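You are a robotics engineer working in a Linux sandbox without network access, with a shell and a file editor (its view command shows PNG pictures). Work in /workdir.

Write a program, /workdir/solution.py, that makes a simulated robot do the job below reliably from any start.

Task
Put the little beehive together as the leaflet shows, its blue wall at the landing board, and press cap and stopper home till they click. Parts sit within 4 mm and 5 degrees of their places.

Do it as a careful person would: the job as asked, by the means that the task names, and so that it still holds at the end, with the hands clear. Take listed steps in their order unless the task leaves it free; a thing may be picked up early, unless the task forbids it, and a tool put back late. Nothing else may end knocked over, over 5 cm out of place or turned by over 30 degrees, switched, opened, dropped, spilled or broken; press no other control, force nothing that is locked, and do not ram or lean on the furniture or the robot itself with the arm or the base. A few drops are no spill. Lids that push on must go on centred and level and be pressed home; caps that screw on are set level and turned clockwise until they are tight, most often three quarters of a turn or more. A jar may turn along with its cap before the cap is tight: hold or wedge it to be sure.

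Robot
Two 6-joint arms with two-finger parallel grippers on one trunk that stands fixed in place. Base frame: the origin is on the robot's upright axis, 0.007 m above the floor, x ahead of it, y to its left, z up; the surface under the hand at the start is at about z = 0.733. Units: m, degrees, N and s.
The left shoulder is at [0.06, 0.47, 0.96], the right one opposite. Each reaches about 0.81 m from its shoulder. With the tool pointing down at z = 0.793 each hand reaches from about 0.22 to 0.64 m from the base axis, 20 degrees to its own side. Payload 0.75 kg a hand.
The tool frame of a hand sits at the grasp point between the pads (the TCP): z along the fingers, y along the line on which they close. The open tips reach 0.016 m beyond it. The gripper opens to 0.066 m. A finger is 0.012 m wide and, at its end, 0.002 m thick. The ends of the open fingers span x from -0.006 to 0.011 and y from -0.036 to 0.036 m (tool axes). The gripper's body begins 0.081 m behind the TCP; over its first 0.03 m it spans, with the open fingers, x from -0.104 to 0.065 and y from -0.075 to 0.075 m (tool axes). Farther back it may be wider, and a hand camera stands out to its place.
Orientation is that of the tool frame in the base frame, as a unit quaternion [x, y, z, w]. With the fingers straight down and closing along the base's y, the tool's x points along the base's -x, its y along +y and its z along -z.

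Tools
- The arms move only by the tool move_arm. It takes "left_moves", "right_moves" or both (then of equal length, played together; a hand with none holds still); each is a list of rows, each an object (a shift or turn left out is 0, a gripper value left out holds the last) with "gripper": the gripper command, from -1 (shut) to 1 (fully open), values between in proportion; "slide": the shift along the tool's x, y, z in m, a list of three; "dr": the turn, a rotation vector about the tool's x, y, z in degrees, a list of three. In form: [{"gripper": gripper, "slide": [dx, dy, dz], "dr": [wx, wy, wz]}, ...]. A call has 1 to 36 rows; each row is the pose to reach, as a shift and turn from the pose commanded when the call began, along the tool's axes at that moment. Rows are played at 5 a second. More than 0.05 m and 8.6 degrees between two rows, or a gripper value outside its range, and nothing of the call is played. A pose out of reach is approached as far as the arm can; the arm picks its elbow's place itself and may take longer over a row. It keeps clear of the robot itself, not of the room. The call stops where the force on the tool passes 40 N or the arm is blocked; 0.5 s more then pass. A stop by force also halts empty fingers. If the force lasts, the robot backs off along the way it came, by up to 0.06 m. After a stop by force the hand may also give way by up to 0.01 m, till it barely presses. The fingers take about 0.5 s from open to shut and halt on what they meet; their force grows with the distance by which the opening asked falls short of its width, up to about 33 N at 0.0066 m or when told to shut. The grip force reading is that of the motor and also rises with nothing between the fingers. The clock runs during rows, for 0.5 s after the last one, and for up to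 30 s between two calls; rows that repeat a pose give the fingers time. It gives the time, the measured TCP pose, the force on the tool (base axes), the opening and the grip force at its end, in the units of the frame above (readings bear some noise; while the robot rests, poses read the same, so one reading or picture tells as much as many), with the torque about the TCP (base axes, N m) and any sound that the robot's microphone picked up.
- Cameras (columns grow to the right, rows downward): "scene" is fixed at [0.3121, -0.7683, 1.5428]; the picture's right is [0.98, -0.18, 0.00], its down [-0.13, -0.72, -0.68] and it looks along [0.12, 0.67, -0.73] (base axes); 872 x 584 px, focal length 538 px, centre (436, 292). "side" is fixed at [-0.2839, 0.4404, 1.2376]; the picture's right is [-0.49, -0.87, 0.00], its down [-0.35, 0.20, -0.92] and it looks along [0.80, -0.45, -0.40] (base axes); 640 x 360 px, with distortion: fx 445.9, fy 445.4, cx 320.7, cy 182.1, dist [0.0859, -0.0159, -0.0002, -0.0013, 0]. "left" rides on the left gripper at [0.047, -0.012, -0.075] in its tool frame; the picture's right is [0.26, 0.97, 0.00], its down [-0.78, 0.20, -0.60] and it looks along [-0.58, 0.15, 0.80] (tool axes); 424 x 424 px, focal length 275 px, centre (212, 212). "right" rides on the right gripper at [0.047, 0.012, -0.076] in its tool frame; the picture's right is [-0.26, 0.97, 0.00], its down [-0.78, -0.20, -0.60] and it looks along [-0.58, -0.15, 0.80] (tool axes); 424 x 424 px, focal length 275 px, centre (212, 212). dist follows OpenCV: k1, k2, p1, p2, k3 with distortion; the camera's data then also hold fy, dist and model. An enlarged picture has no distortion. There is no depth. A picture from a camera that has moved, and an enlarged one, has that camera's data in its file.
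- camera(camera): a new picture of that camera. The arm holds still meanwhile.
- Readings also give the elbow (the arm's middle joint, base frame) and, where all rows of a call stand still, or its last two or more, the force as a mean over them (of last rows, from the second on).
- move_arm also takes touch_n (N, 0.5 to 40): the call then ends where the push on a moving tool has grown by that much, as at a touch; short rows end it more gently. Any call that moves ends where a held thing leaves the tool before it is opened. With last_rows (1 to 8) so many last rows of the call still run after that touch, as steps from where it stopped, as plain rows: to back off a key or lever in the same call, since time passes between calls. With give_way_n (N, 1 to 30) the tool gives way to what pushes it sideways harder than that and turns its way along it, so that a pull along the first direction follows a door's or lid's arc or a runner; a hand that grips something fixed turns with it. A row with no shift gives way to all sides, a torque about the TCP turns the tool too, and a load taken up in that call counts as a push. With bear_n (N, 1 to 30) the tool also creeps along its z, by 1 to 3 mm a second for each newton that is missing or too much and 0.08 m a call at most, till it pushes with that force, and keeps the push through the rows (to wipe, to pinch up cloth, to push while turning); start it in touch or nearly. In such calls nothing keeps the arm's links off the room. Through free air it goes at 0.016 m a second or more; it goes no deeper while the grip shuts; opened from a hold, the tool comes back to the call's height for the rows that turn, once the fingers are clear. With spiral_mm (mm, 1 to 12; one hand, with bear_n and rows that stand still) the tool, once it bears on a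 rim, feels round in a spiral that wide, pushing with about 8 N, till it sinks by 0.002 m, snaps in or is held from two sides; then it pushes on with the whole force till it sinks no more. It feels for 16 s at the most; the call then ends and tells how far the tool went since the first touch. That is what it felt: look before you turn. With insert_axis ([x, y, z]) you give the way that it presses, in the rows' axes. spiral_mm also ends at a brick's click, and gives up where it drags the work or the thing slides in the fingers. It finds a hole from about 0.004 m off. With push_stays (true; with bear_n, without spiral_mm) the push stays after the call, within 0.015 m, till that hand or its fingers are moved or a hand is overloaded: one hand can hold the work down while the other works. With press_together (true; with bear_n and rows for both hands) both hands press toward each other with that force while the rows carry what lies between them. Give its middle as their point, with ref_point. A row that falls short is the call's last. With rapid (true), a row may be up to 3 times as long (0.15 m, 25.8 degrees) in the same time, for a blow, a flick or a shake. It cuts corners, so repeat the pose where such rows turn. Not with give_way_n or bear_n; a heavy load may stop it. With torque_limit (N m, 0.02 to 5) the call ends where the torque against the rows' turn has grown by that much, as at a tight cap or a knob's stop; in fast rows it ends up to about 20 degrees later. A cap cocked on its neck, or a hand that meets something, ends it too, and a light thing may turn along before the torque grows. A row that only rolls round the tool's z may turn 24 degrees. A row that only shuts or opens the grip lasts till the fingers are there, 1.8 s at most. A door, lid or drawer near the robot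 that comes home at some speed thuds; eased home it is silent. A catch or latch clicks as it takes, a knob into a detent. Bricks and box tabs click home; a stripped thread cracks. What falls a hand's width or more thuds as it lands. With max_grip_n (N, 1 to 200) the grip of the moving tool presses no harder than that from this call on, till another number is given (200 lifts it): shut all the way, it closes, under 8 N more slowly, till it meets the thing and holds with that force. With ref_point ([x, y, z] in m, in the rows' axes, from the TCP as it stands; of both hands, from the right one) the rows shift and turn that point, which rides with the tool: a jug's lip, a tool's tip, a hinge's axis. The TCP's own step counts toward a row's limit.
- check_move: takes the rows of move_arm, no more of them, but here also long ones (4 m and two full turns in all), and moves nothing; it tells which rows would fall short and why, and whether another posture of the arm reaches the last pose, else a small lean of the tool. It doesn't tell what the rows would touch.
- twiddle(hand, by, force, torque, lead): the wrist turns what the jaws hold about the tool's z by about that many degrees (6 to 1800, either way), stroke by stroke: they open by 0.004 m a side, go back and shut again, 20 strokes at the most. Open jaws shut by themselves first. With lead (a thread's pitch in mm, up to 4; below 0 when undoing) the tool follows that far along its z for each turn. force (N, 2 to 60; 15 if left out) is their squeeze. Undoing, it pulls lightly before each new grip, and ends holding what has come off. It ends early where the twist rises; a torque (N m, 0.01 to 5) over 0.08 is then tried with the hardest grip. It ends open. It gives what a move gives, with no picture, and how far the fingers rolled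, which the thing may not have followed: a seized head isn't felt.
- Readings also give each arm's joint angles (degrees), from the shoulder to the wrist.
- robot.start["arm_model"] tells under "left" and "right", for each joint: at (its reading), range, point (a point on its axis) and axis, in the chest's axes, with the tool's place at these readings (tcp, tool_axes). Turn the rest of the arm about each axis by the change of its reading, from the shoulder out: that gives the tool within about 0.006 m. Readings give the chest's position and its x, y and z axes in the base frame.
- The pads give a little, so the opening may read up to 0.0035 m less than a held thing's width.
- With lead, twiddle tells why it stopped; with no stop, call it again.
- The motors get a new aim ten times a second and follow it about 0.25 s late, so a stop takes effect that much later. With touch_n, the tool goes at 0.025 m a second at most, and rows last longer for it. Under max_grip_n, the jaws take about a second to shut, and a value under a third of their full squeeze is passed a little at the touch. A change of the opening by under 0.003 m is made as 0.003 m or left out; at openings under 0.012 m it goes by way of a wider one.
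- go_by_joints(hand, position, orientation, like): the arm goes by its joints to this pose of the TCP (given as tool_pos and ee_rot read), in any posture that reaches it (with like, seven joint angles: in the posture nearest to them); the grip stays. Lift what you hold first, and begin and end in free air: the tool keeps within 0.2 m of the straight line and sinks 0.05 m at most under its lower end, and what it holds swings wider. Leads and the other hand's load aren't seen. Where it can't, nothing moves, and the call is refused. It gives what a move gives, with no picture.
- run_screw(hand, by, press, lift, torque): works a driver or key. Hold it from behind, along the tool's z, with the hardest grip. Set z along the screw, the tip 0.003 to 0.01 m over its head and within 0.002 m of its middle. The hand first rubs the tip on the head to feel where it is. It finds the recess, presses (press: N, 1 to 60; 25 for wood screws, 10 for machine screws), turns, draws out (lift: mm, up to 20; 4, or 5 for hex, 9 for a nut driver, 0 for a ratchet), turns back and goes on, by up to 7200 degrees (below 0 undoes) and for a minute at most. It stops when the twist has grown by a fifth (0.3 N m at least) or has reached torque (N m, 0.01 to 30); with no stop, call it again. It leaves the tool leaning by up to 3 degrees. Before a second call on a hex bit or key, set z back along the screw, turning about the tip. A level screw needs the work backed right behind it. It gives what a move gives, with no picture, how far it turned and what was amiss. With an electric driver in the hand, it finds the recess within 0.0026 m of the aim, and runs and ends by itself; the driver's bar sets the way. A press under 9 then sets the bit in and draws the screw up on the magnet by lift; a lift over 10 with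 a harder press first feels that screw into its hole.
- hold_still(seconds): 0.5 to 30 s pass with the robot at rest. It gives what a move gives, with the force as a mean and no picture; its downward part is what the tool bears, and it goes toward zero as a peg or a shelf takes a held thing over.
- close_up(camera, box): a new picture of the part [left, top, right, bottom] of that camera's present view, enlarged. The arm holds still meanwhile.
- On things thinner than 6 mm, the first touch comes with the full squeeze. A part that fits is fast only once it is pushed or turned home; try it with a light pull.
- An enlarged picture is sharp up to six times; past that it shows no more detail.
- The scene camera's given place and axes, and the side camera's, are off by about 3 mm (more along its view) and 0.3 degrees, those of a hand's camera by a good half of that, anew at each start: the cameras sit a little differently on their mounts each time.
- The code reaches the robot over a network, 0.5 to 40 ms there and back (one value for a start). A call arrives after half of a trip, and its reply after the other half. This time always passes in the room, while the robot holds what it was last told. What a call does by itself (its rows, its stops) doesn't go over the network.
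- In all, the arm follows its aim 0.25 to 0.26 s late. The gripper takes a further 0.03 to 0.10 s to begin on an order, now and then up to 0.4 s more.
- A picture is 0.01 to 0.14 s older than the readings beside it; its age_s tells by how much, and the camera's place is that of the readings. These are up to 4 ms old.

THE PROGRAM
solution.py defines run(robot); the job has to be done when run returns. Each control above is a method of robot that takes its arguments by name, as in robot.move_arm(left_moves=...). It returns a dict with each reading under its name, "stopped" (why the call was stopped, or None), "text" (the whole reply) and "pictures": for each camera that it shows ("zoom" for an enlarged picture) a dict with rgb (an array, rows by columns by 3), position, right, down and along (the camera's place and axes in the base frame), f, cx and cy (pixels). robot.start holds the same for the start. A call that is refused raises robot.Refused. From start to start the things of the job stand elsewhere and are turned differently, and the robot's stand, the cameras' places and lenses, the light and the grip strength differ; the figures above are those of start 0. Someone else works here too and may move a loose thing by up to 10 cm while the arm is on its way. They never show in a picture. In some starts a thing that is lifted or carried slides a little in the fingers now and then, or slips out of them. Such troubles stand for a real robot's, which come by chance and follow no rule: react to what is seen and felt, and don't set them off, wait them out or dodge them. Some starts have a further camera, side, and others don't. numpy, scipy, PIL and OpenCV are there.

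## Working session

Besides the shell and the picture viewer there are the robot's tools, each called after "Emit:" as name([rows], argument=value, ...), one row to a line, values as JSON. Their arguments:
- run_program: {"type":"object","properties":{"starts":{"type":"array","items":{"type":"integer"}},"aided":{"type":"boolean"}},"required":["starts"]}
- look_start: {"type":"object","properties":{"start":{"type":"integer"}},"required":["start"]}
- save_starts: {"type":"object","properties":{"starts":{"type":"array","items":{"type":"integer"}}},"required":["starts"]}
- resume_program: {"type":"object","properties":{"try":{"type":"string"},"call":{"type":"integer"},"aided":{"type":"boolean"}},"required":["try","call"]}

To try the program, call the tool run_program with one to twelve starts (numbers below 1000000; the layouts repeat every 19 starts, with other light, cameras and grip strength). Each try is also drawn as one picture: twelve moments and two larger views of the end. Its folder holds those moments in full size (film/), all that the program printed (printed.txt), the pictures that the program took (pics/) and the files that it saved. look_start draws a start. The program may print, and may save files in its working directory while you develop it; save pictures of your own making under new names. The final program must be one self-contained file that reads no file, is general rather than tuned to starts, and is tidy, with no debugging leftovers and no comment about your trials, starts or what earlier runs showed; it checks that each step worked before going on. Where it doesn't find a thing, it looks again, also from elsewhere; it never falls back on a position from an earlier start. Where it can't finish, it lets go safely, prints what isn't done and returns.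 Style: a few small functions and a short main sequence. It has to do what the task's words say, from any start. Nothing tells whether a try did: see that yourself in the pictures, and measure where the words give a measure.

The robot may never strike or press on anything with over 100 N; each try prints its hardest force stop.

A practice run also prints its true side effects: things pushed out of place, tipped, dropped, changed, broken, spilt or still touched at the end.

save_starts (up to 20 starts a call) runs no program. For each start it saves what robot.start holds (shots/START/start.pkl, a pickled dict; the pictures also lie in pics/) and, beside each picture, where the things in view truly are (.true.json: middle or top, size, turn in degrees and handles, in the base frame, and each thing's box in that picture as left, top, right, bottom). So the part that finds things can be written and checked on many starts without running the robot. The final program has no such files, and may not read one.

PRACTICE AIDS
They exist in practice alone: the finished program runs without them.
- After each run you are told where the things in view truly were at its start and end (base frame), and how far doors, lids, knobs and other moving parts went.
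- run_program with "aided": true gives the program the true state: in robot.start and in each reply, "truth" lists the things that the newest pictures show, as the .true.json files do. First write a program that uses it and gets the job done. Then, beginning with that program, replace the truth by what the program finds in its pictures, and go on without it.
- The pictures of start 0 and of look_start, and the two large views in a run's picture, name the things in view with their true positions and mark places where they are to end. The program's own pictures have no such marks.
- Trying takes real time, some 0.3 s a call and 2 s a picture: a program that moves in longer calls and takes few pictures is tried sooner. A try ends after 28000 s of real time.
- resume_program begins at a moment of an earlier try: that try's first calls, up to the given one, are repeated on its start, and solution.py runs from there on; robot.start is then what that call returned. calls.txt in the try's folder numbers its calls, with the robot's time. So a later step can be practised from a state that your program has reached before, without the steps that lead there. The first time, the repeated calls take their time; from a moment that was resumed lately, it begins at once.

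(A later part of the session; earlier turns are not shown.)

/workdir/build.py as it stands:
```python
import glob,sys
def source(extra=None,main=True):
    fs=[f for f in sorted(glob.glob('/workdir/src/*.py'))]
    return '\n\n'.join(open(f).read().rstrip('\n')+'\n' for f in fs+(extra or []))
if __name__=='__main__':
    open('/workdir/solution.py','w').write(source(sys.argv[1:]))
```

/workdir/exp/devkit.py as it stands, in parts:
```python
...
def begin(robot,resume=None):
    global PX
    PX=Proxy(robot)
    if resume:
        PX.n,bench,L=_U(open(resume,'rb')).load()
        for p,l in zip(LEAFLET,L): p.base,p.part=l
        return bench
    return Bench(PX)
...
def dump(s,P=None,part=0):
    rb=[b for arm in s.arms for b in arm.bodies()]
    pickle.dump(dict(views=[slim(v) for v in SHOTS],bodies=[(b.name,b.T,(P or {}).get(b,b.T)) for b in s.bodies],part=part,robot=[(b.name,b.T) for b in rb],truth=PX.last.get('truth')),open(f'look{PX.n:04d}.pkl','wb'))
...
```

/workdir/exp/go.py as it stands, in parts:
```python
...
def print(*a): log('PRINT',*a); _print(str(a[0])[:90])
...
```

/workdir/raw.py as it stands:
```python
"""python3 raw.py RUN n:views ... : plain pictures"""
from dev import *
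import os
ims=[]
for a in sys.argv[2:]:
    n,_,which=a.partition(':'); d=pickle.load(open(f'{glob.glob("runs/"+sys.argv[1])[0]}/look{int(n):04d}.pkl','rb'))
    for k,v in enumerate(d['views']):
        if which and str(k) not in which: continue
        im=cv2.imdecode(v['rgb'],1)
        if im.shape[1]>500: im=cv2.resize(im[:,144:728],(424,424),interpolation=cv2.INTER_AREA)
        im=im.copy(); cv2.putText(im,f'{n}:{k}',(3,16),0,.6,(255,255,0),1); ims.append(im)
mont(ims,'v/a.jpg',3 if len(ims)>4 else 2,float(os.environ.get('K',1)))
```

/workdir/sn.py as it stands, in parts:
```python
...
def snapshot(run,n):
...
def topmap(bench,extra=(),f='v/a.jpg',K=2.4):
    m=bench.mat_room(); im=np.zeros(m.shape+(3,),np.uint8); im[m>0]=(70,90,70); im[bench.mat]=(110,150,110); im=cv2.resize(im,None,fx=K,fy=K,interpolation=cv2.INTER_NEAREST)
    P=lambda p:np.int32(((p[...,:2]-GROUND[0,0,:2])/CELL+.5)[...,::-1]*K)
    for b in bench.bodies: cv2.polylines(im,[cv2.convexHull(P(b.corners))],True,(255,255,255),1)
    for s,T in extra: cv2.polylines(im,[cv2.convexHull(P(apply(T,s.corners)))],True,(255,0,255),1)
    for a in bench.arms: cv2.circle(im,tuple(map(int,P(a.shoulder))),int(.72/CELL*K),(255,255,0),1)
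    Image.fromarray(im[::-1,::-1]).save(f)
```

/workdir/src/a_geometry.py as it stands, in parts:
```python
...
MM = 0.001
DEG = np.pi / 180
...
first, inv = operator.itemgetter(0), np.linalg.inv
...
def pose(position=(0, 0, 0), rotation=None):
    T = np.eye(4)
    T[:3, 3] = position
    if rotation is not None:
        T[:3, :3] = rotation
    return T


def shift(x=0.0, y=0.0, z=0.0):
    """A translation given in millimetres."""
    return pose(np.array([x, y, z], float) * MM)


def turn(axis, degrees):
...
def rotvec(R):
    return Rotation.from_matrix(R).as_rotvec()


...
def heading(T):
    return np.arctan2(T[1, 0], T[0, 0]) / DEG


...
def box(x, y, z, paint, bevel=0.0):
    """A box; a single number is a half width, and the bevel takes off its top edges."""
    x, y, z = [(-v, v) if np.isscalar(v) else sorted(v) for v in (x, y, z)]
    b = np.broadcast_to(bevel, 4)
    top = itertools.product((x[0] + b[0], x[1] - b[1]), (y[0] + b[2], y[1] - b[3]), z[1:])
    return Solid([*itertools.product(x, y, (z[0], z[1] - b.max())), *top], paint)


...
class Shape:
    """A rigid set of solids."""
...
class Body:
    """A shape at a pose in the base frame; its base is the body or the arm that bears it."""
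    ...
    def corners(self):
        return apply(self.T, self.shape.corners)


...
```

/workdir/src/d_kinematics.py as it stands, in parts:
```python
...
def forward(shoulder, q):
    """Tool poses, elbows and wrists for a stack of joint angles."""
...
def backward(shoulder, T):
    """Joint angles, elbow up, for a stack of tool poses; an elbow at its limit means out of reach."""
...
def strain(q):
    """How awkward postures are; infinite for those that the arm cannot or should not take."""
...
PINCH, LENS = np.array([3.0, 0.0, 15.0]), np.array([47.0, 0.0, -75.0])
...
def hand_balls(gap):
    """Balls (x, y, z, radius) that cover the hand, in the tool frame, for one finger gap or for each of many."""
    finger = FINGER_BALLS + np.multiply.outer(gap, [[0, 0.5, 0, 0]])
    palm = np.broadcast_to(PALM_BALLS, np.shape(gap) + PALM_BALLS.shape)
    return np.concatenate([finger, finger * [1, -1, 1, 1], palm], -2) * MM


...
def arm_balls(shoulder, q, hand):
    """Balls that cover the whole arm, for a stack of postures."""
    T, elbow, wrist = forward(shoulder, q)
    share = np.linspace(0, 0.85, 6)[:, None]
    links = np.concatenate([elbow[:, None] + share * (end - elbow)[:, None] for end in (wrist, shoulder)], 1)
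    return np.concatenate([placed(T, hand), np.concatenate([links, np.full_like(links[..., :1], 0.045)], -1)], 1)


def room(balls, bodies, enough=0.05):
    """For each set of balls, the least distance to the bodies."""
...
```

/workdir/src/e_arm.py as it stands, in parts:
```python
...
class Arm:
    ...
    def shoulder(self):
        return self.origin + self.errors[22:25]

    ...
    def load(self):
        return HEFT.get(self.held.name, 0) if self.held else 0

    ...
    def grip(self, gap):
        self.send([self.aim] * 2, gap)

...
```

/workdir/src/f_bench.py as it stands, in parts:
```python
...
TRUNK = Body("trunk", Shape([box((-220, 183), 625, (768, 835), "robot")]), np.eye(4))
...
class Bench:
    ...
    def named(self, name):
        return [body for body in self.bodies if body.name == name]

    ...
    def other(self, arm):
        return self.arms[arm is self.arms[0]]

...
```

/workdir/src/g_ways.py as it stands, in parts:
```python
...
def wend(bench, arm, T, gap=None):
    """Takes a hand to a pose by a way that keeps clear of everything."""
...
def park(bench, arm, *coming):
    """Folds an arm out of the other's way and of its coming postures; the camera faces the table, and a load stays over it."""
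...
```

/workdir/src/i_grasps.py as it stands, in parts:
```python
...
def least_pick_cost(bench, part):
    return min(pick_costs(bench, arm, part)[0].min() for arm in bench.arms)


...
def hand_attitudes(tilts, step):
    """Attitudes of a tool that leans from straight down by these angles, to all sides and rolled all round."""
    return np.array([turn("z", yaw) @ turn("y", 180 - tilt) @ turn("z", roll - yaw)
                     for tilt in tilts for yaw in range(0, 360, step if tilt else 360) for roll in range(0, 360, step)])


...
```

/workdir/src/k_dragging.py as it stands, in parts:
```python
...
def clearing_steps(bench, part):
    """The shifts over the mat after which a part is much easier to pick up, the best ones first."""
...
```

```bash
cd /workdir && cat src/b_parts.py; cat sn.py; cat exp/go.py; cat exp/devkit.py
```

```text
# ---------------------------------------------------------------- the parts (millimetres)

COLOURS = {  # brightness against the mat, log(red / green), log(blue / green), and their spreads
    "mat": (0.0, -0.10, -0.27, 0.5, 0.06, 0.08), "oak": (-0.1, 0.36, -0.54, 0.4, 0.08, 0.17),
    "pine": (0.3, 0.25, -0.42, 0.4, 0.07, 0.13), "blue": (-0.1, -0.23, 0.07, 0.4, 0.14, 0.11),
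    "white": (0.4, 0.08, -0.13, 0.4, 0.07, 0.10), "brown": (-0.6, 0.32, -0.30, 0.35, 0.11, 0.12),
    "yellow": (0.0, 0.27, -1.15, 0.6, 0.14, 0.42), "green": (-0.1, -0.42, -0.42, 0.4, 0.18, 0.16),
    "red": (-0.3, 0.95, -0.18, 0.5, 0.40, 0.15), "pink": (0.1, 0.58, 0.11, 0.5, 0.20, 0.10),
    "zinc": (0.3, 0.03, -0.04, 0.45, 0.08, 0.12), "black": (-1.0, 0.09, -0.13, 0.5, 0.10, 0.19),
    "mesh": (-0.1, 0.08, -0.12, 0.8, 0.08, 0.10), "hole": (-0.9, 0.05, -0.35, 0.6, 0.16, 0.25),
    "bore": (-0.6, 0.62, 0.10, 0.5, 0.20, 0.10), "robot": (-0.7, 0.07, -0.10, 0.5, 0.08, 0.10),
}
PAINTS, HUES = list(COLOURS), np.float32(list(COLOURS.values()))
SIGNS = list(itertools.product((-1, 1), (-1, 1)))


def floor_shape():
    solids = [box(115, 77, (16, 30), "oak"), box(50, (-104, -77), (22, 30), "oak")]
    solids += [box((80 * s, 110 * s), 77, (0, 16), "oak") for s in (-1, 1)]
    post = (((92.9, 115), (54.9, 77)), ((87, 115), (68.2, 77)), ((106.2, 115), (49, 77)), ((87, 95.8), (49, 57.8)))
    solids += [box(np.multiply(x, sx), np.multiply(y, sy), (30, 135), "oak", 1.5) for sx, sy in SIGNS for x, y in post]
    return Shape(solids)


def long_wall_shape(paint):
    """The notched ledge is on the +y side, the rails for a slide on the -y side."""
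    solids = [box(92.5, 5, (0, 105), paint), box(86, (5, 13), (78.3, 86.8), "pine")]
    solids += [box((max(x - 7.5, -86), min(x + 7.5, 86)), (5, 13), (86.8, 93.6), "pine", 2)
               for x in 35 * (np.arange(6) - 2.5)]
    for s in (-1, 1):
        solids += [box((22.4 * s, 28.4 * s), (-13, -5), (1.1, 48.5), "zinc"),
                   box((17 * s, 28.4 * s), (-13, -9), (1.1, 48.5), "zinc")]
    return Shape(solids)


def frame_shape():
    bars = [box(7.9, (40 * s, 46 * s), (0, 76.4), "pine") for s in (-1, 1)]
    return Shape([box(9.5, 56.5, (76.4, 85), "pine"), box(7.9, 46, (0, 6), "pine"), box(1.5, 40, (6, 76.4), "yellow"), *bars])


def feeder_shape():
    solids = [box(12, 46, (0, 3), "black")]
    for s in (-1, 1):
        solids += [box((9.5 * s, 12 * s), 46, (0, 85), "black"), box(12, (43 * s, 46 * s), (0, 85), "black"),
                   box(9.4, (46 * s, 56.5 * s), (76.4, 85), "black")]
    return Shape(solids)


def wall_rack_shape():
    """Only the nearest pocket is hollow, for a finger to go in."""
    wood = ((105.2, (-82.4, 65)), (105.2, (-103.4, -94)), ((55.3, 105.2), (-94, -82.4)), ((-105.2, -55.3), (-94, -82.4)))
    pockets = ((55.3, (-52.1, -40.5)), (93.3, 5.8), (29.2, (-13.8, 0)), (93.3, (44.3, 55.9)), (29.2, (36.3, 50)))
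    return Shape([*(box(x, y, (0, 20), "brown") for x, y in wood), *(box(x, y, (19, 20.02), "hole") for x, y in pockets)])


def slide_shape(paint, *openings):
    return Shape([box(22, (-3, 0), (0, 80), paint), box(7.5, (-17.6, -3), (64, 79.7), paint),
                  *(box(x, (-3.02, 0.02), z, look) for x, z, look in openings)])


SHAPES = {
    "floor": floor_shape(),
    "blue wall": long_wall_shape("blue"),
    "white wall": long_wall_shape("white"),
    "end wall": Shape([plate(54.5, 5, 105, "pine", 1.5)]),
    "yellow slide": slide_shape("yellow", *((12, (z, z + 4), "hole") for z in (4, 10, 16))),
    "green slide": slide_shape("green", (15, (11, 47), "mesh")),
    "feeder": feeder_shape(),
    "slab": Shape([plate(7.6, 39, 76, "white", 2)]),
    "frame": frame_shape(),
    "crown board": Shape([box(95, 48, (0, 4.7), "pine"), box(86, 57, (0, 4.7), "pine"),
                          box((13.2, 26.6), 25.7, (4.7, 22.7), "brown", 1),
                          disc(7, (4, 4.72), "mat", -17.5), disc(9.1, (4, 4.72), "mat", 70)]),
    "cage": Shape([disc(6.4, (0, 51.5), "yellow", taper=1.3), disc(13.1, (51.5, 62.3), "yellow"), disc(5.9, (62.3, 70), "yellow")]),
    "stopper": Shape([disc(8.8, (0, 4.7), "red", taper=1.1), disc(12.5, (4.7, 17.2), "red", bevel=1)]),
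    "cap": Shape([disc(10.6, (0, 14), "pink", bevel=1), disc(6.6, (-0.02, 1), "bore")]),
    "roof": Shape([box(126, 88, (44.5, 47.5), "zinc"), box(123.3, 85.4, (0, 44.5), "blue"),
                   box(39.5, 7.6, (47.5, 67.3), "brown", 1)]),
    "wall rack": wall_rack_shape(),
    "holder": Shape([box(100, 24.5, (0, 25.5), "brown"), box((62.5, 77.5), 7.5, (20, 25.52), "hole"),
                     *(box((x - 23, x + 23), (3.2, 7.8), (20, 25.52), "hole") for x in (-68, 2))]),
    "frame rack": Shape([box((-244.3, 18), 58, (0, 20), "brown")]),
}
STANDS = ("floor", "wall rack", "frame rack", "holder")
HIVE = Shape([box(115, 82, (0, 135), "oak")])
STOCK = {
    "wall rack": [("white wall", shift(0, 50.1, 6)), ("blue wall", shift(0, 0, 6)),
                  ("end wall", shift(0, -46.3, 6)), ("end wall", shift(0, -88.2, 6))],
    "frame rack": [("slab", shift(0, 0, 6)), *(("frame", shift(-93.1 - 44.1 * k, 0, 6)) for k in range(4))],
}
SLOTS = {  # where else parts may be stowed
    "frame rack": [("feeder", shift(-46, 0, 6))],
    "holder": [*(("cage", shift(x, 0, 6)) for x in (-70, 70)),
               *((name, shift(x, 0, 6) @ turn("z", yaw) @ shift(y=7))
                 for name in ("yellow slide", "green slide") for x in (-68, 0, 68) for yaw in (0, 180))],
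}
LONG_WALL_PINCHES = [("y", 10, grid((-70, -35, 0, 35, 70), 0, 95) + grid((-78, 78), 0, (20, 60)))]
SLIDE_PINCHES = [("x", 15, grid(0, (-9, -12.5), 70)), ("x", 44, grid(0, -5.5, (45, 68)) + grid(0, -2.5, 74) + grid(0, -1.5, (12, 40))),
                 ("y", 3, grid((-15, 15), -1.5, (27, 54))), ("z", 15.7, grid(0, -9, 72))]
PINCHES = {  # the axis along which the fingers close, the width between them (none to push) and the points between their tips
    "floor": [(axis, 28, grid((-101, 101), (-63, 63), 118)) for axis in "xy"],
    "wall rack": [("y", 9.4, grid((-40, 0, 40), -98.7, 11)),
                  ("round", 0, grid((-70, 0, 70), (-116, 78), 8) + grid((-118, 118), (-75, -19, 37), 8) + grid((-78, 78), (-75, 25), 25))],
    "blue wall": LONG_WALL_PINCHES, "white wall": LONG_WALL_PINCHES,
    "end wall": [("y", 10, grid((-40, -20, 0, 20, 40), 0, 90) + grid((-42, 42), 0, (24, 55, 72)))],
    "yellow slide": SLIDE_PINCHES, "green slide": SLIDE_PINCHES,
    "feeder": [("x", 24, grid(0, (-34, -17, 0, 17, 34), 78) + grid(0, (-34, 34), (14, 45)))],
    "slab": [("x", 15.2, grid(0, (-27, -13, 0, 13, 27), 67.5) + grid(0, (-27, 27), (12, 38)))],
    "frame": [("x", 19, grid(0, (-40, -20, 0, 20, 40), 74)), ("x", 15.8, grid(0, (-39, 39), (12, 45)))],
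    "crown board": [("x", 13.4, grid(19.9, (-15, 0, 15), 12)), ("z", 4.7, grid((-60, -10), (-44, 44), 2.35))],
    "cage": [("round", 26.2, grid(0, 0, 57)), ("round", 12.8, grid(0, 0, 25))],
    "stopper": [("round", 25, grid(0, 0, 11))],
    "cap": [("round", 21.2, grid(0, 0, 7))],
    "roof": [("y", 15.2, grid((-28, -14, 0, 14, 28), 0, 55))],
}
LEDGE_PINCHES = [("z", 8.5, grid((-35, 0, 35), 8, 82.5)), ("x", 56.8, grid(0, -8, 40))]
SHALLOW_PINCHES = {  # for parts that lie flat
    "blue wall": LEDGE_PINCHES, "white wall": LEDGE_PINCHES,
    "feeder": [("z", 8.6, grid((-2, 2), (-53, 53), 80.7)), ("y", 3, grid(0, (-44.5, 44.5), 80))],
    "frame": [("z", 8.6, grid((-4.5, 4.5), (-28, 0, 28), 80.7)), ("y", 6, grid((-4, 4), (-43, 43), (20, 50)))],
}
HEFT = {"floor": 4.5, "wall rack": 4, "blue wall": 1.2, "white wall": 1.2, "end wall": 0.7, "feeder": 0.7, "slab": 1.0,
        "frame": 0.5, "crown board": 0.7, "roof": 3.0}  # newtons; the other parts weigh next to nothing
"""load a snapshot offline: bench=snapshot('034_start118',285)"""
from dr import *
def snapshot(run,n):
    _,bench,L=U(open(f'/workdir/runs/{run}/snap{n:04d}.pkl','rb')).load()
    for p,l in zip(LEAFLET,L): p.base,p.part=l
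    if not hasattr(bench,'beyond'): bench.beyond=distances(cv2.fillConvexPoly(np.zeros_like(bench.mat,np.uint8),cv2.convexHull(np.vstack([bench.rim[:,0],np.column_stack(cells(TRUNK.corners)[::-1])])),1)>0)
    for v in (bench.lens,*(a.view for a in bench.arms)):
        if not hasattr(v,'cast'): v.cast=colour_cast(v.tones)
    bench.wary=True
    for b in bench.bodies+sum(bench.lost,[]): b.fallen=getattr(b,'fallen',False)
    return bench
G['log']=print; G['SC']=SC=np.array([1e3]*3+[1/DEG]*3)
np.set_printoptions(precision=1,suppress=True,linewidth=200)
def topmap(bench,extra=(),f='v/a.jpg',K=2.4):
    m=bench.mat_room(); im=np.zeros(m.shape+(3,),np.uint8); im[m>0]=(70,90,70); im[bench.mat]=(110,150,110); im=cv2.resize(im,None,fx=K,fy=K,interpolation=cv2.INTER_NEAREST)
    P=lambda p:np.int32(((p[...,:2]-GROUND[0,0,:2])/CELL+.5)[...,::-1]*K)
    for b in bench.bodies: cv2.polylines(im,[cv2.convexHull(P(b.corners))],True,(255,255,255),1)
    for s,T in extra: cv2.polylines(im,[cv2.convexHull(P(apply(T,s.corners)))],True,(255,0,255),1)
    for a in bench.arms: cv2.circle(im,tuple(map(int,P(a.shoulder))),int(.72/CELL*K),(255,255,0),1)
    Image.fromarray(im[::-1,::-1]).save(f)
RES=None
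UPTO=17
_run,_Bench,_fill,_survey=run,Bench,fill,survey
_wrap('set_aside',lambda b,p,*s:(p.name,)); _wrap('recover',lambda b:()); _wrap('touch_top',lambda b,a,p,t,*r:(p.name,t[:,2]))
_print=print
def print(*a): log('PRINT',*a); _print(str(a[0])[:90])
def fill(bench,place):
    if place.part: return
    snap(bench,f'FILL {LEAFLET.index(place)} {place.name}'); _fill(bench,place)
def run(robot):
    bench=begin(robot,RES)
    try:
        if RES or persist(bench,survey):
            for place in LEAFLET[:UPTO]:
                if not persist(bench,fill,place): break
        snap(bench,'TIDY')
        for step in (empty_hands,put_rack_back,stand_back): persist(bench,step)
        snap(bench,'END')
        print('missing %s'%[p.name for p in LEAFLET if not p.part][:3])
    except Exception: log('CRASH',traceback.format_exc()); snap(bench,'crash'); raise
import pickle,time,os,sys,traceback
np.set_printoptions(precision=1,suppress=True,linewidth=220)
SC=np.array([1e3]*3+[1/DEG]*3)
_T0=time.time()
def log(*a):
    with open('log.txt','a') as f: __import__('builtins').print(f'[{PX.n if PX else 0} {time.time()-_T0:.0f}]',*a,file=f)
PX=None
class Proxy:
    def __init__(s,r,n=0): s.r=r; s.start=r.start; s.Refused=r.Refused; s.n=n; s.last=r.start
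    def __getattr__(s,k):
        if k.startswith('__'): raise AttributeError(k)
        def f(**kw):
            s.n+=1; o=getattr(s.r,k)(**kw)
            if 'clock' in o: s.last=o
            extra=[l for l in o['text'].split('\n') if l and 'joints allow' not in l and not l.startswith(('clock','left_','right_','chest','stops so far'))]
            if extra and (k not in('camera','close_up') or 'heard' in o['text']): log(k,extra)
            return o
        return f
NAMES={'hive floor':'floor','blue front wall':'blue wall','white back wall':'white wall','end wall':'end wall','yellow entrance slide':'yellow slide','green vent slide':'green slide','comb frame':'frame','black feeder':'feeder','sugar slab':'slab','crown board':'crown board','queen cage':'cage','hive roof':'roof'}
def from_truth(bench,TT):
    B=[]
    for t in TT:
        n=NAMES[t['name']]; S=SHAPES[n]
        B.append(Body(n,S,pose(t['centre'])@turn('z',t['yaw'])@turn('x',-90 if t['tilt']==90 else t['tilt'])@pose(-S.middle)))
    g=lambda n:[b for b in B if b.name==n][0]
    wr=Body('wall rack',SHAPES['wall rack'],g('blue wall').T@shift(z=-6)); fr=Body('frame rack',SHAPES['frame rack'],g('slab').T@shift(z=-6))
    bench.table.T=shift(z=g('floor').T[2,3]/MM)
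    for b in B:
        if 'wall' in b.name: b.base=wr
        if b.name in('frame','slab','feeder') and b.T[2,3]>bench.table.T[2,3]+0.003: b.base=fr
    bench.bodies=B+[wr,fr]
def overlay(view,bodies,others=(),k=1,spacing=4):
    im=cv2.resize(view.rgb,None,fx=k,fy=k,interpolation=cv2.INTER_CUBIC)
    px=visible_edges(view,bodies,others,spacing)[1]
    for p in (px+0.5)*k-0.5: cv2.circle(im,(int(p[0]*16),int(p[1]*16)),8,(255,0,255),-1,cv2.LINE_AA,4)
    return im
_shoot,_look=Bench.shoot,Bench.look
SHOTS=[]
def shoot_(s,*a,**k):
    v=_shoot(s,*a,**k); SHOTS.append(v); return v
def slim(v): return dict(rgb=cv2.imencode('.png',v.rgb)[1],T=v.T,f=v.f,c=v.centre,cast=v.cast)
def look_(s,part,*a,**k):
    SHOTS.clear(); b4={o:o.T for o in s.arms}; P={b:b.T for b in s.bodies}; t=time.process_time()
    sup=_look(s,part,*a,**k)
    log('look',part.name,'%.2f/%d'%sup[part],'moved',offset(P[part],part.T)*SC,*[f'{o.side} {offset(b4[o],o.T)*SC}' for o in s.arms if np.abs(offset(b4[o],o.T)*SC).max()>0.5],len(SHOTS),'views','all %.2f'%(sum(a*n for a,n in sup.values())/max(1,sum(n for a,n in sup.values()))),'cpu %.1f'%(time.process_time()-t))
    rb=[b for arm in s.arms for b in arm.bodies()]
    pickle.dump(dict(views=[slim(v) for v in SHOTS],bodies=[(b.name,b.T,P[b]) for b in s.bodies],part=s.bodies.index(part),robot=[(b.name,b.T) for b in rb],truth=PX.last.get('truth')),open(f'look{PX.n:04d}.pkl','wb'))
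    return sup
Bench.shoot,Bench.look=shoot_,look_
_settle=Arm.settle
def settle_(s,T,*a,**k):
    n=PX.n; r=_settle(s,T,*a,**k); log('settle',s.side,PX.n-n,'calls miss %.2f'%r,offset(s.T,T)*SC); return r
Arm.settle=settle_
class _P(pickle.Pickler):
    def persistent_id(s,o):
        if isinstance(o,Proxy): return 'robot'
        if isinstance(o,Shape): return next((k for k,v in {**SHAPES,'TABLE':TABLE}.items() if v is o))
        if isinstance(o,type) and globals().get(o.__name__) is o: return 'class '+o.__name__
class _U(pickle.Unpickler):
    def persistent_load(s,k): return PX if k=='robot' else globals()[k[6:]] if k.startswith('class ') else {**SHAPES,'TABLE':TABLE}[k]
def snap(bench,tag=''):
    log('SNAP',tag,'call',PX.n,'clock',PX.last['clock']); _P(open(f'snap{PX.n:04d}.pkl','wb')).dump((PX.n,bench,[(p.base,p.part) for p in LEAFLET]))
def begin(robot,resume=None):
    global PX
    PX=Proxy(robot)
    if resume:
        PX.n,bench,L=_U(open(resume,'rb')).load()
        for p,l in zip(LEAFLET,L): p.base,p.part=l
        return bench
    return Bench(PX)
def state(arm,tag,T=None): log(tag,arm.side,'gap %.1f'%arm.gap,'F',arm.force,'grip',PX.last[arm.side+'_grasp_force'],'' if T is None else offset(arm.T,T)*SC)
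_find=Search.go_on
def find(s,owner,view):
    t=time.process_time(); m=_find(s,owner,view); b=s.body
    log('find',b.name,owner.side,m,'%.2f'%s.merit,b.middle*1e3,'%.0f'%heading(b.T),'tilt %.0f'%(np.arccos(np.clip(b.T[2,2],-1,1))/DEG),'cpu %.1f'%(time.process_time()-t)); return m
Search.go_on=find
_glance=Bench.glance
def dump(s,P=None,part=0):
    rb=[b for arm in s.arms for b in arm.bodies()]
    pickle.dump(dict(views=[slim(v) for v in SHOTS],bodies=[(b.name,b.T,(P or {}).get(b,b.T)) for b in s.bodies],part=part,robot=[(b.name,b.T) for b in rb],truth=PX.last.get('truth')),open(f'look{PX.n:04d}.pkl','wb'))
def glance_(s,o):
    SHOTS.clear(); b4=getattr(o,'T',None); v=_glance(s,o)
    log('glance',o.side,'' if b4 is None else offset(b4,o.T)*SC); dump(s); return v
Bench.glance=glance_
def _wrap(name,fmt):
    f=globals()[name]
    def g(*a,**k):
        log(name.upper(),*fmt(*a,**k)); return f(*a,**k)
    globals()[name]=g
def _gd(G): return f'at {apply(G,PINCH*MM)*1e3} z {G[:3,2]} y {G[:3,1]}'
_wrap('pinch',lambda b,arm,part,k,lean=0:(arm.side,part.name,'lean %d'%lean,_gd(G:=grasps_of(part.name).askew(lean)[k]),grasps_of(part.name).spans(lean)[k],'q',backward(arm.shoulder,part.T@G)/DEG))
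_wrap('seize',lambda arm,part,at:(arm.side,'gap %.1f'%arm.gap))
_wrap('set_in',lambda b,arm,pl:(arm.side,pl.name,_gd(arm.hold)))
def lay_truth(bench):
    from_truth(bench,PX.start['truth']); F=pickle.load(open('/workdir/v/floors.pkl','rb')); n=min(F,key=lambda k:np.linalg.norm(F[k]-bench.named('floor')[0].middle))
    for k,T in pickle.load(open('/workdir/v/lay.pkl','rb'))[n].items(): bench.bodies.append(Body(k,SHAPES[k],T))
_follow=Arm.follow
def follow_(s,postures,gap=None,free=True):
    d=dict(side=s.side,q0=s.q.copy(),aim0=s.aim,postures=np.array(postures),bands=s.friction.bands.copy(),free=free,held=s.held and s.held.name,sh=s.shoulder)
    r=_follow(s,postures,gap,free)
    d.update(n=PX.n,q1=s.q.copy(),aim=s.aim,ja=PX.last.get(s.side+'_joint angles'),F=s.force)
    with open('follow.pkl','ab') as f: pickle.dump(d,f)
    return r
Arm.follow=follow_
```

```bash
cd /workdir && cat > /tmp/e.py <<'E'
import json,glob,numpy as np
rows=[]
for n in range(95):
    fs=glob.glob(f'shots/{n}/pics/*scene*.true.json')
    if not fs: continue
    d=json.load(open(fs[0]))
    th=d if isinstance(d,list) else d.get('things',d)
    for t in th:
        c=t.get('centre') or t.get('middle') or t.get('top')
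        if c and c[0]<0.235: rows.append((n,n%19,t['name'],np.round(np.array(c)*1e3),t.get('yaw',t.get('turn'))))
for r in rows: print(*r)
E
python3 /tmp/e.py
```

```text
37 18 crown board [ 229. -237.  751.] -113.0
77 1 yellow entrance slide [ 221. -150.  734.] 18.0
77 1 crown board [ 162. -333.  742.] -142.0
```

```bash
cd /workdir && export OMP_NUM_THREADS=1 OPENBLAS_NUM_THREADS=1 && cat > /tmp/e2.py <<'E'
from sn import *
b=snapshot('047_start77',1289)
for x in b.bodies:
    if not x.base or x.base in b.arms: print(x.name,x.middle*1e3,heading(x.T))
print([a.shoulder*1e3 for a in b.arms], b.table.T[2,3])
p=b.named('crown board')[0]
print(p.corners.min(0)*1e3,p.corners.max(0)*1e3)
print(least_pick_cost(b,p),b.urgency)
print([s[:2,3]*1e3 for s in clearing_steps(b,p)])
topmap(b,f='v/a.jpg')
E
PYTHONPATH=$PYTHONPATH:/workdir python3 /tmp/e2.py; python3 raw.py 047_start77 2>&1 | tail -3
```

```text
floor [ 408.1 -341.   798.9] -147.53703294731253
roof [ 316.4 -598.4  764.7] -16.39044250544576
wall rack [617.9  -0.1 741.5] -49.50067397973547
holder [334.7  -0.1 745.2] -121.2680078405645
stopper [ 322.9 -213.6  740.2] -88.24503348453162
cap [ 286.  -252.7  739.3] 0.4801505058706339
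frame rack [502.5 193.  741.6] -114.0369413296614
cage [413.7 -61.7 766.9] -163.84870156173136
crown board [ 158.9 -337.1  743.1] -141.81188207055126
[array([ 50.7, 471. , 963.7]), array([  49.8, -477.5,  960.9])] 0.7319780947974613
[  54.5 -435.   731.8] [ 263.2 -239.1  754.5]
inf 1
[]
  File "/workdir/mont.py", line 6, in mont
    w=max(i.width for i in ims);h=max(i.height for i in ims)
ValueError: max() iterable argument is empty
```

View /workdir/v/a.jpg

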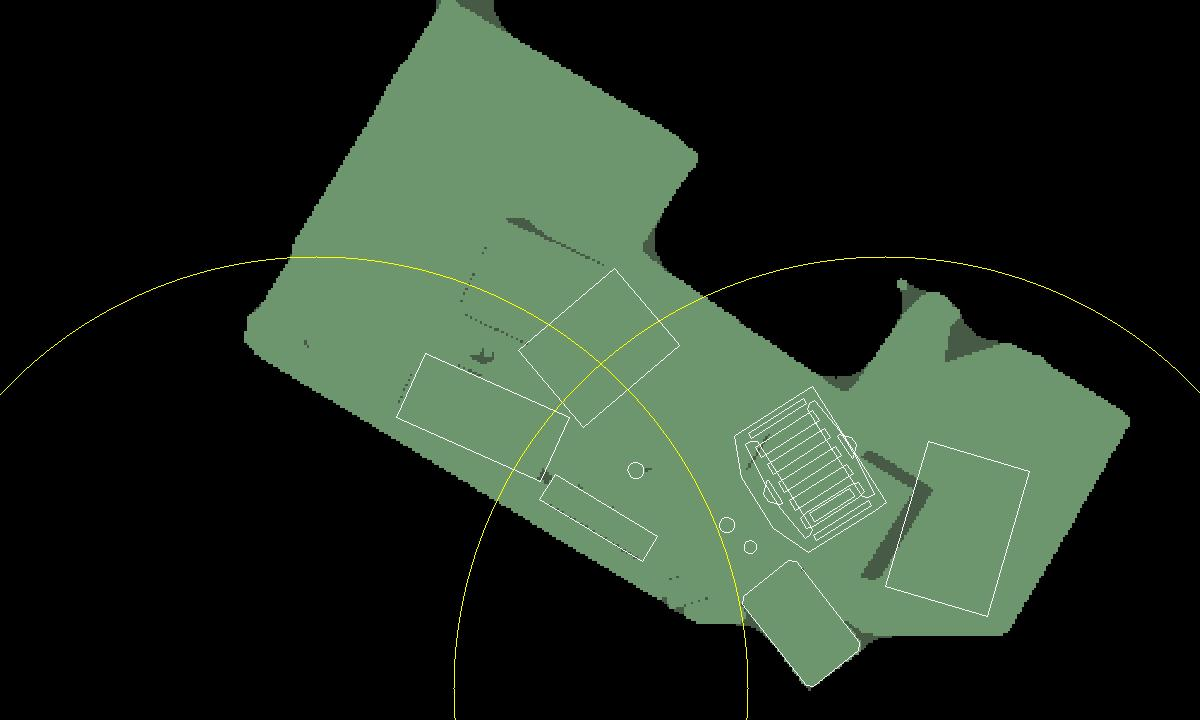

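```bash
cd /workdir && cat > exp/selfc.py <<'E'
def run(robot):
    bench=begin(robot); out=[]; rng=np.random.default_rng(1)
    H=hand_attitudes(range(0,61,10),20)
    for arm in bench.arms:
        park(bench,bench.other(arm))
        wend(bench,arm,pose(np.array([0.36,arm.shoulder[1],0.99]))@turn('y',180)); arm.grip(0)
        n=0
        while n<450:
            T=pose(np.array([rng.uniform(.17,.32),arm.shoulder[1]-np.sign(arm.shoulder[1])*rng.uniform(-.15,.5),rng.uniform(.74,.77)]))@H[rng.integers(len(H))]@shift(*-PINCH)
            P=shift(90,0,60)@T
            q=backward(arm.origin,np.array([T,P]))
            if not np.isfinite(strain(q)).all(): continue
            c=room(arm_balls(arm.origin,q[:1],hand_balls(0)),[TRUNK],0.2)[0]/MM
            if not -3<c<45: continue
            rows=[{"slide": D[:3, 3].tolist(), "dr": (rotvec(D[:3, :3]) / DEG).tolist()} for D in inv(arm.aim)@np.array([forward(arm.origin,(q[1]+arm.q)/2)[0],P,T])]
            try: t=robot.check_move(**{arm.side+'_moves':rows})['text']
            except robot.Refused as e: t='REFUSED '+str(e)
            out.append((arm.side,arm.origin,T,q[0],c,t)); n+=1
    pickle.dump(out,open('selfc.pkl','wb'))
E
python3 build.py exp/devkit.py exp/selfc.py; grep -n "falls short\|short by" runs/047_start167/log.txt | head -3 | cut -c1-600
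```

```text
399:[1061 989] move_arm ["right hand out of reach, approached as far as the arm can: row 33 (row 33: the arm would meet the robot's body; short by 0.005 m and 0.0 degrees)"]
400:[1061 989] PRINT the right hand falls short
406:[1075 1008] move_arm ["right hand out of reach, approached as far as the arm can: row 10 (row 10: the arm would meet the robot's body; short by 0.009 m and 4.0 degrees)"]
```

Emit:
run_program(starts=[167], aided=true)

```text
start 167: the program ran to its end; ended at 29 s after 906 calls; force stops 0; side effects: none; picture: runs/048_start167/film.png
truly, at the start (base frame, m): hive floor middle [0.428, -0.224, 0.799], turned -105.0 degrees; blue front wall middle [0.523, 0.036, 0.79], turned -120.0 degrees; white back wall middle [0.567, 0.011, 0.79], turned -120.0 degrees; end wall middle [0.483, 0.058, 0.79], turned -120.0 degrees; end wall middle [0.446, 0.079, 0.79], turned -120.0 degrees; yellow entrance slide middle [0.187, -0.079, 0.734], turned -57.0 degrees; green vent slide middle [0.374, -0.459, 0.734], turned 89.0 degrees; comb frame middle [0.344, 0.193, 0.78], turned -104.0 degrees; comb frame middle [0.334, 0.151, 0.78], turned -104.0 degrees; comb frame middle [0.323, 0.108, 0.78], turned -104.0 degrees; comb frame middle [0.313, 0.065, 0.78], turned -104.0 degrees; black feeder middle [0.301, 0.02, 0.78], turned -104.0 degrees; sugar slab middle [0.29, -0.025, 0.775], turned -104.0 degrees; crown board middle [0.166, -0.518, 0.743], turned -103.0 degrees; queen cage middle [0.442, -0.399, 0.766], turned -74.0 degrees; hive roof middle [0.387, -0.621, 0.765], turned -14.0 degrees
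truly, at the end (base frame, m): hive floor middle [0.428, -0.224, 0.799], turned -105.0 degrees; blue front wall middle [0.523, 0.036, 0.79], turned -120.0 degrees; white back wall middle [0.567, 0.011, 0.79], turned -120.0 degrees; end wall middle [0.483, 0.058, 0.79], turned -120.0 degrees; end wall middle [0.446, 0.079, 0.79], turned -120.0 degrees; yellow entrance slide middle [0.187, -0.079, 0.734], turned -57.0 degrees; green vent slide middle [0.374, -0.459, 0.734], turned 89.0 degrees; comb frame middle [0.344, 0.193, 0.78], turned -104.0 degrees; comb frame middle [0.334, 0.151, 0.78], turned -104.0 degrees; comb frame middle [0.323, 0.108, 0.78], turned -104.0 degrees; comb frame middle [0.313, 0.065, 0.78], turned -104.0 degrees; black feeder middle [0.301, 0.02, 0.78], turned -104.0 degrees; sugar slab middle [0.29, -0.025, 0.775], turned -104.0 degrees; crown board middle [0.166, -0.518, 0.743], turned -103.0 degrees; queen cage middle [0.442, -0.399, 0.766], turned -74.0 degrees; hive roof middle [0.387, -0.621, 0.765], turned -14.0 degrees
```

```bash
cd /workdir && export OMP_NUM_THREADS=1 OPENBLAS_NUM_THREADS=1 && cat > /tmp/e2.py <<'E'
from sn import *
import re,collections
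D=pickle.load(open('runs/048_start167/selfc.pkl','rb'))
print(collections.Counter(re.sub(r'[\d.]+','#',d[5])[:200] for d in D).most_common(8))
bad=np.array(["robot's body" in d[5] for d in D]); c=np.array([d[4] for d in D])
for lo in range(-3,45,3):
    k=(c>=lo)&(c<lo+3); print(lo,k.sum(),bad[k].sum())
E
PYTHONPATH=$PYTHONPATH:/workdir python3 /tmp/e2.py
```

```text
[('every row is in reach', 808), ('left hand would fall short: row #, # (row #: joint # at its end (# is at the shoulder); short by # m and # degrees; another posture of the arm reaches the last pose)', 32), ('right hand would fall short: row #, # (row #: joint # at its end (# is at the shoulder); short by # m and # degrees; another posture of the arm reaches the last pose)', 28), ("left hand would fall short: row # (row #: the arm would meet the robot's body; short by # m and # degrees; no clear posture reaches the last pose from here; it does with the tool turned by [-#, #, #] ", 7), ('right hand would fall short: row #, # (row #: joint # at its end (# is at the shoulder); short by # m and # degrees; no clear posture reaches the last pose from here; it does with the tool turned by [', 5), ('left hand would fall short: row # (row #: joint # at its end (# is at the shoulder); short by # m and # degrees; another posture of the arm reaches the last pose)', 4), ('right hand would fall short: row # (row #: joint # at its end (# is at the shoulder); short by # m and # degrees; another posture of the arm reaches the last pose)', 4), ("left hand would fall short: row # (row #: the arm would meet the robot's body; short by # m and # degrees; no clear posture reaches the last pose from here; it does with the tool turned by [#, #, -#] ", 2)]
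-3 72 4
0 82 4
3 69 2
6 65 0
9 53 5
12 64 1
15 73 1
18 45 0
21 58 1
24 49 0
27 50 0
30 50 0
33 44 0
36 50 0
39 43 0
42 33 0
```

```bash
cd /workdir && export OMP_NUM_THREADS=1 OPENBLAS_NUM_THREADS=1 && cat > /tmp/e2.py <<'E'
from sn import *
import re,collections
D=pickle.load(open('runs/048_start167/selfc.pkl','rb'))
for side,o,T,q,c,t in D:
    if "robot's body" in t:
        B=arm_balls(o,q[None],hand_balls(0))[0]; r=room(B[:,None],[TRUNK],0.2); k=r.argmin()
        print(side,'%.0f'%c,T[:3,3]*1e3,'z',T[:3,2],'x',T[:3,0],'q',np.round(q/DEG),'ball',k,B[k]*1e3,re.search(r'short by [\d.]+',t)[0])
print(D[0][1],len(hand_balls(0)))
print([d[5] for d in D if 'at its end' in d[5]][:3])
print([np.round(d[3]/DEG) for d in D if 'at its end' in d[5]][:8])
E
PYTHONPATH=$PYTHONPATH:/workdir python3 /tmp/e2.py
```

```text
left -2 [204.6 440.3 774.1] z [-0.2  0.4 -0.9] x [-0.1  0.9  0.5] q [-31.  15. 147.  20.  46.  32.] ball 45 [186.  393.7 856.6  24. ] short by 0.004
left 11 [224.1 350.  774.6] z [-0.  -0.2 -1. ] x [ 0.9 -0.3  0. ] q [ -27.    5.  155.  -30.   20. -159.] ball 17 [207.2 348.9 823.1  13. ] short by 0.027
left 10 [230.3 324.  780.8] z [ 0.  -0.2 -1. ] x [ 0.5 -0.9  0.2] q [ -34.    4.  153.  -25.   17. -131.] ball 60 [185.7 429.1 870.9  26. ] short by 0.006
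left 22 [227.3 459.2 758.2] z [-0.3 -0.1 -0.9] x [ 0.9 -0.4 -0.3] q [   3.   16.  146.   -9.   37. -148.] ball 60 [177.5 514.  883.3  26. ] short by 0.006
left 5 [240.9 423.2 773.3] z [ 0.1  0.2 -1. ] x [0.9 0.3 0.1] q [-25.   5. 157.  30.  20. 107.] ball 61 [143.7 367.3 865.9  26. ] short by 0.016
left 5 [243.4 501.2 761.9] z [-0.2  0.3 -0.9] x [ 0.9  0.4 -0.1] q [ -7.  14. 149.  30.  33. 125.] ball 61 [173.8 428.  866.4  26. ] short by 0.01
left 1 [206.2 426.5 768.5] z [-0.1  0.1 -1. ] x [-1.  -0.   0.1] q [-21.   7. 156.   7.  27. -28.] ball 41 [196.5 406.2 815.2  13. ] short by 0.004
left -1 [208.7 552.5 767.7] z [-0.2  0.  -1. ] x [-0.8  0.6  0.1] q [ 24.   8. 153.   9.  28.  56.] ball 41 [195.3 551.3 817.8  13. ] short by 0.007
left 16 [231.7 434.3 774.8] z [-0.2  0.  -1. ] x [ 0.8 -0.6 -0.1] q [ -10.    7.  151.   -3.   32. -147.] ball 50 [206.9 386.  867.5  24. ] short by 0.006
left -0 [202.8 592.7 758.1] z [-0.3  0.2 -0.9] x [ 0.8  0.6 -0.1] q [ 22.  14. 151.  37.  30. 127.] ball 39 [195.5 584.2 808.2  13. ] short by 0.033
left 11 [233.2 503.2 776.3] z [-0.1 -0.2 -1. ] x [-0.5  0.9 -0.1] q [ 18.   6. 153. -13.  30.  91.] ball 52 [204.6 554.9 854.2  18. ] short by 0.005
left 11 [224.7 474.5 784.3] z [ 0.  0. -1.] x [ 0.2 -1.   0. ] q [  2.  -2. 160.  -0.  22. -98.] ball 17 [207.5 485.7 831.3  13. ] short by 0.019
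right 14 [ 231.2 -388.8  777.8] z [ 0.1 -0.2 -1. ] x [1.  0.  0.1] q [  36.    4.  155.  -25.   24. -121.] ball 60 [ 125.2 -365.3  874.5   26. ] short by 0.019
right 2 [ 221.2 -392.4  784.7] z [ 0.   0.2 -1. ] x [-0.8 -0.6 -0.1] q [ 16.  -1. 160.  29.  19. -51.] ball 19 [ 197.9 -399.2  830.6   13. ] short by 0.005
right 2 [ 223.8 -468.6  768.5] z [-0.2 -0.1 -1. ] x [ 0.5  0.9 -0.1] q [  4.   8. 153.  -6.  29. 129.] ball 44 [ 184.  -431.7  861.2   24. ] short by 0.003
right -2 [ 253.7 -527.2  757.2] z [ 0.  -0.2 -1. ] x [1. 0. 0.] q [  -7.   10.  155.  -40.   15. -148.] ball 60 [ 153.5 -501.1  859.3   26. ] short by 0.031
right 3 [ 212.9 -373.9  782.5] z [-0.1  0.1 -1. ] x [ 0.8 -0.6 -0.2] q [  22.    3.  154.   19.   29. -135.] ball 17 [ 199.  -381.8  831.2   13. ] short by 0.004
right 10 [ 202.1 -512.8  777.1] z [-0.4 -0.3 -0.9] x [ 0.9 -0.1 -0.4] q [   6.   14.  149.  -23.   45. -154.] ball 39 [ 206.2 -482.6  818.4   13. ] short by 0.007
[0.1 0.5 1. ] 62
['left hand would fall short: row 3 (row 3: joint 6 at its end (1 is at the shoulder); short by 0.086 m and 0.0 degrees; another posture of the arm reaches the last pose)', 'left hand would fall short: row 2, 3 (row 2: joint 6 at its end (1 is at the shoulder); short by 0.017 m and 49.0 degrees; another posture of the arm reaches the last pose)', 'left hand would fall short: row 2, 3 (row 2: joint 6 at its end (1 is at the shoulder); short by 0.024 m and 31.0 degrees; another posture of the arm reaches the last pose)']
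[array([  -5.,   38.,  138.,  -83.,   60., -164.]), array([-15.,  37., 145.,  86.,  60., 118.]), array([-65.,  20., 126.,  10.,  25., 126.]), array([-49.,  39., 113.,   8.,  77., 125.]), array([  12.,   13.,  143.,  -40.,   32., -132.]), array([  18.,   11.,  146.,  -26.,   19., -137.]), array([-56.,  55.,  68., -41.,  73., 162.]), array([   2.,   21.,  160., -118.,   40., -119.])]
```

```bash
cd /workdir && export OMP_NUM_THREADS=1 OPENBLAS_NUM_THREADS=1 && cat > /tmp/e2.py <<'E'
from sn import *
import re,collections
D=[d for d in pickle.load(open('runs/048_start167/selfc.pkl','rb')) if 'at its end' not in d[5]]
bad=np.array(["robot's body" in d[5] for d in D]); c=np.array([d[4] for d in D])
B=np.array([arm_balls(d[1],d[3][None],hand_balls(0))[0][:62+6]-np.r_[d[1][:2],0,0] for d in D])
print(D[0][1]*1e3)
res=[]
for X in range(60,150,10):
  for Y in range(40,150,15):
    for Z in range(840,960,10):
        r=room(B,[Body('p',Shape([box((-100,X),Y,(800,Z),'robot')]),np.eye(4))],.2)/MM
        res.append((4*(bad&(r>0)).sum()+(~bad&(r<0)).sum(),X,Y,Z,(bad&(r>0)).sum(),(~bad&(r<0)).sum()))
for r in sorted(res)[:12]: print(r)
q=np.array([d[3] for d in D])/DEG
for lo in range(140,163,3):
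    k=(q[:,2]>=lo)&(q[:,2]<lo+3); print(lo,k.sum(),bad[k].sum())
E
PYTHONPATH=$PYTHONPATH:/workdir python3 /tmp/e2.py
```

```text
[ 60.4 470.  960.1]
(np.int64(15), 100, 70, 880, np.int64(2), np.int64(7))
(np.int64(16), 100, 70, 890, np.int64(2), np.int64(8))
(np.int64(16), 100, 70, 900, np.int64(2), np.int64(8))
(np.int64(16), 100, 70, 910, np.int64(2), np.int64(8))
(np.int64(16), 100, 70, 920, np.int64(2), np.int64(8))
(np.int64(16), 100, 70, 930, np.int64(2), np.int64(8))
(np.int64(16), 100, 70, 940, np.int64(2), np.int64(8))
(np.int64(16), 100, 70, 950, np.int64(2), np.int64(8))
(np.int64(17), 100, 85, 880, np.int64(2), np.int64(9))
(np.int64(19), 100, 85, 890, np.int64(2), np.int64(11))
(np.int64(19), 100, 85, 900, np.int64(2), np.int64(11))
(np.int64(19), 100, 85, 910, np.int64(2), np.int64(11))
140 62 0
143 53 0
146 48 4
149 40 2
152 25 8
155 12 2
158 5 2
161 0 0
```

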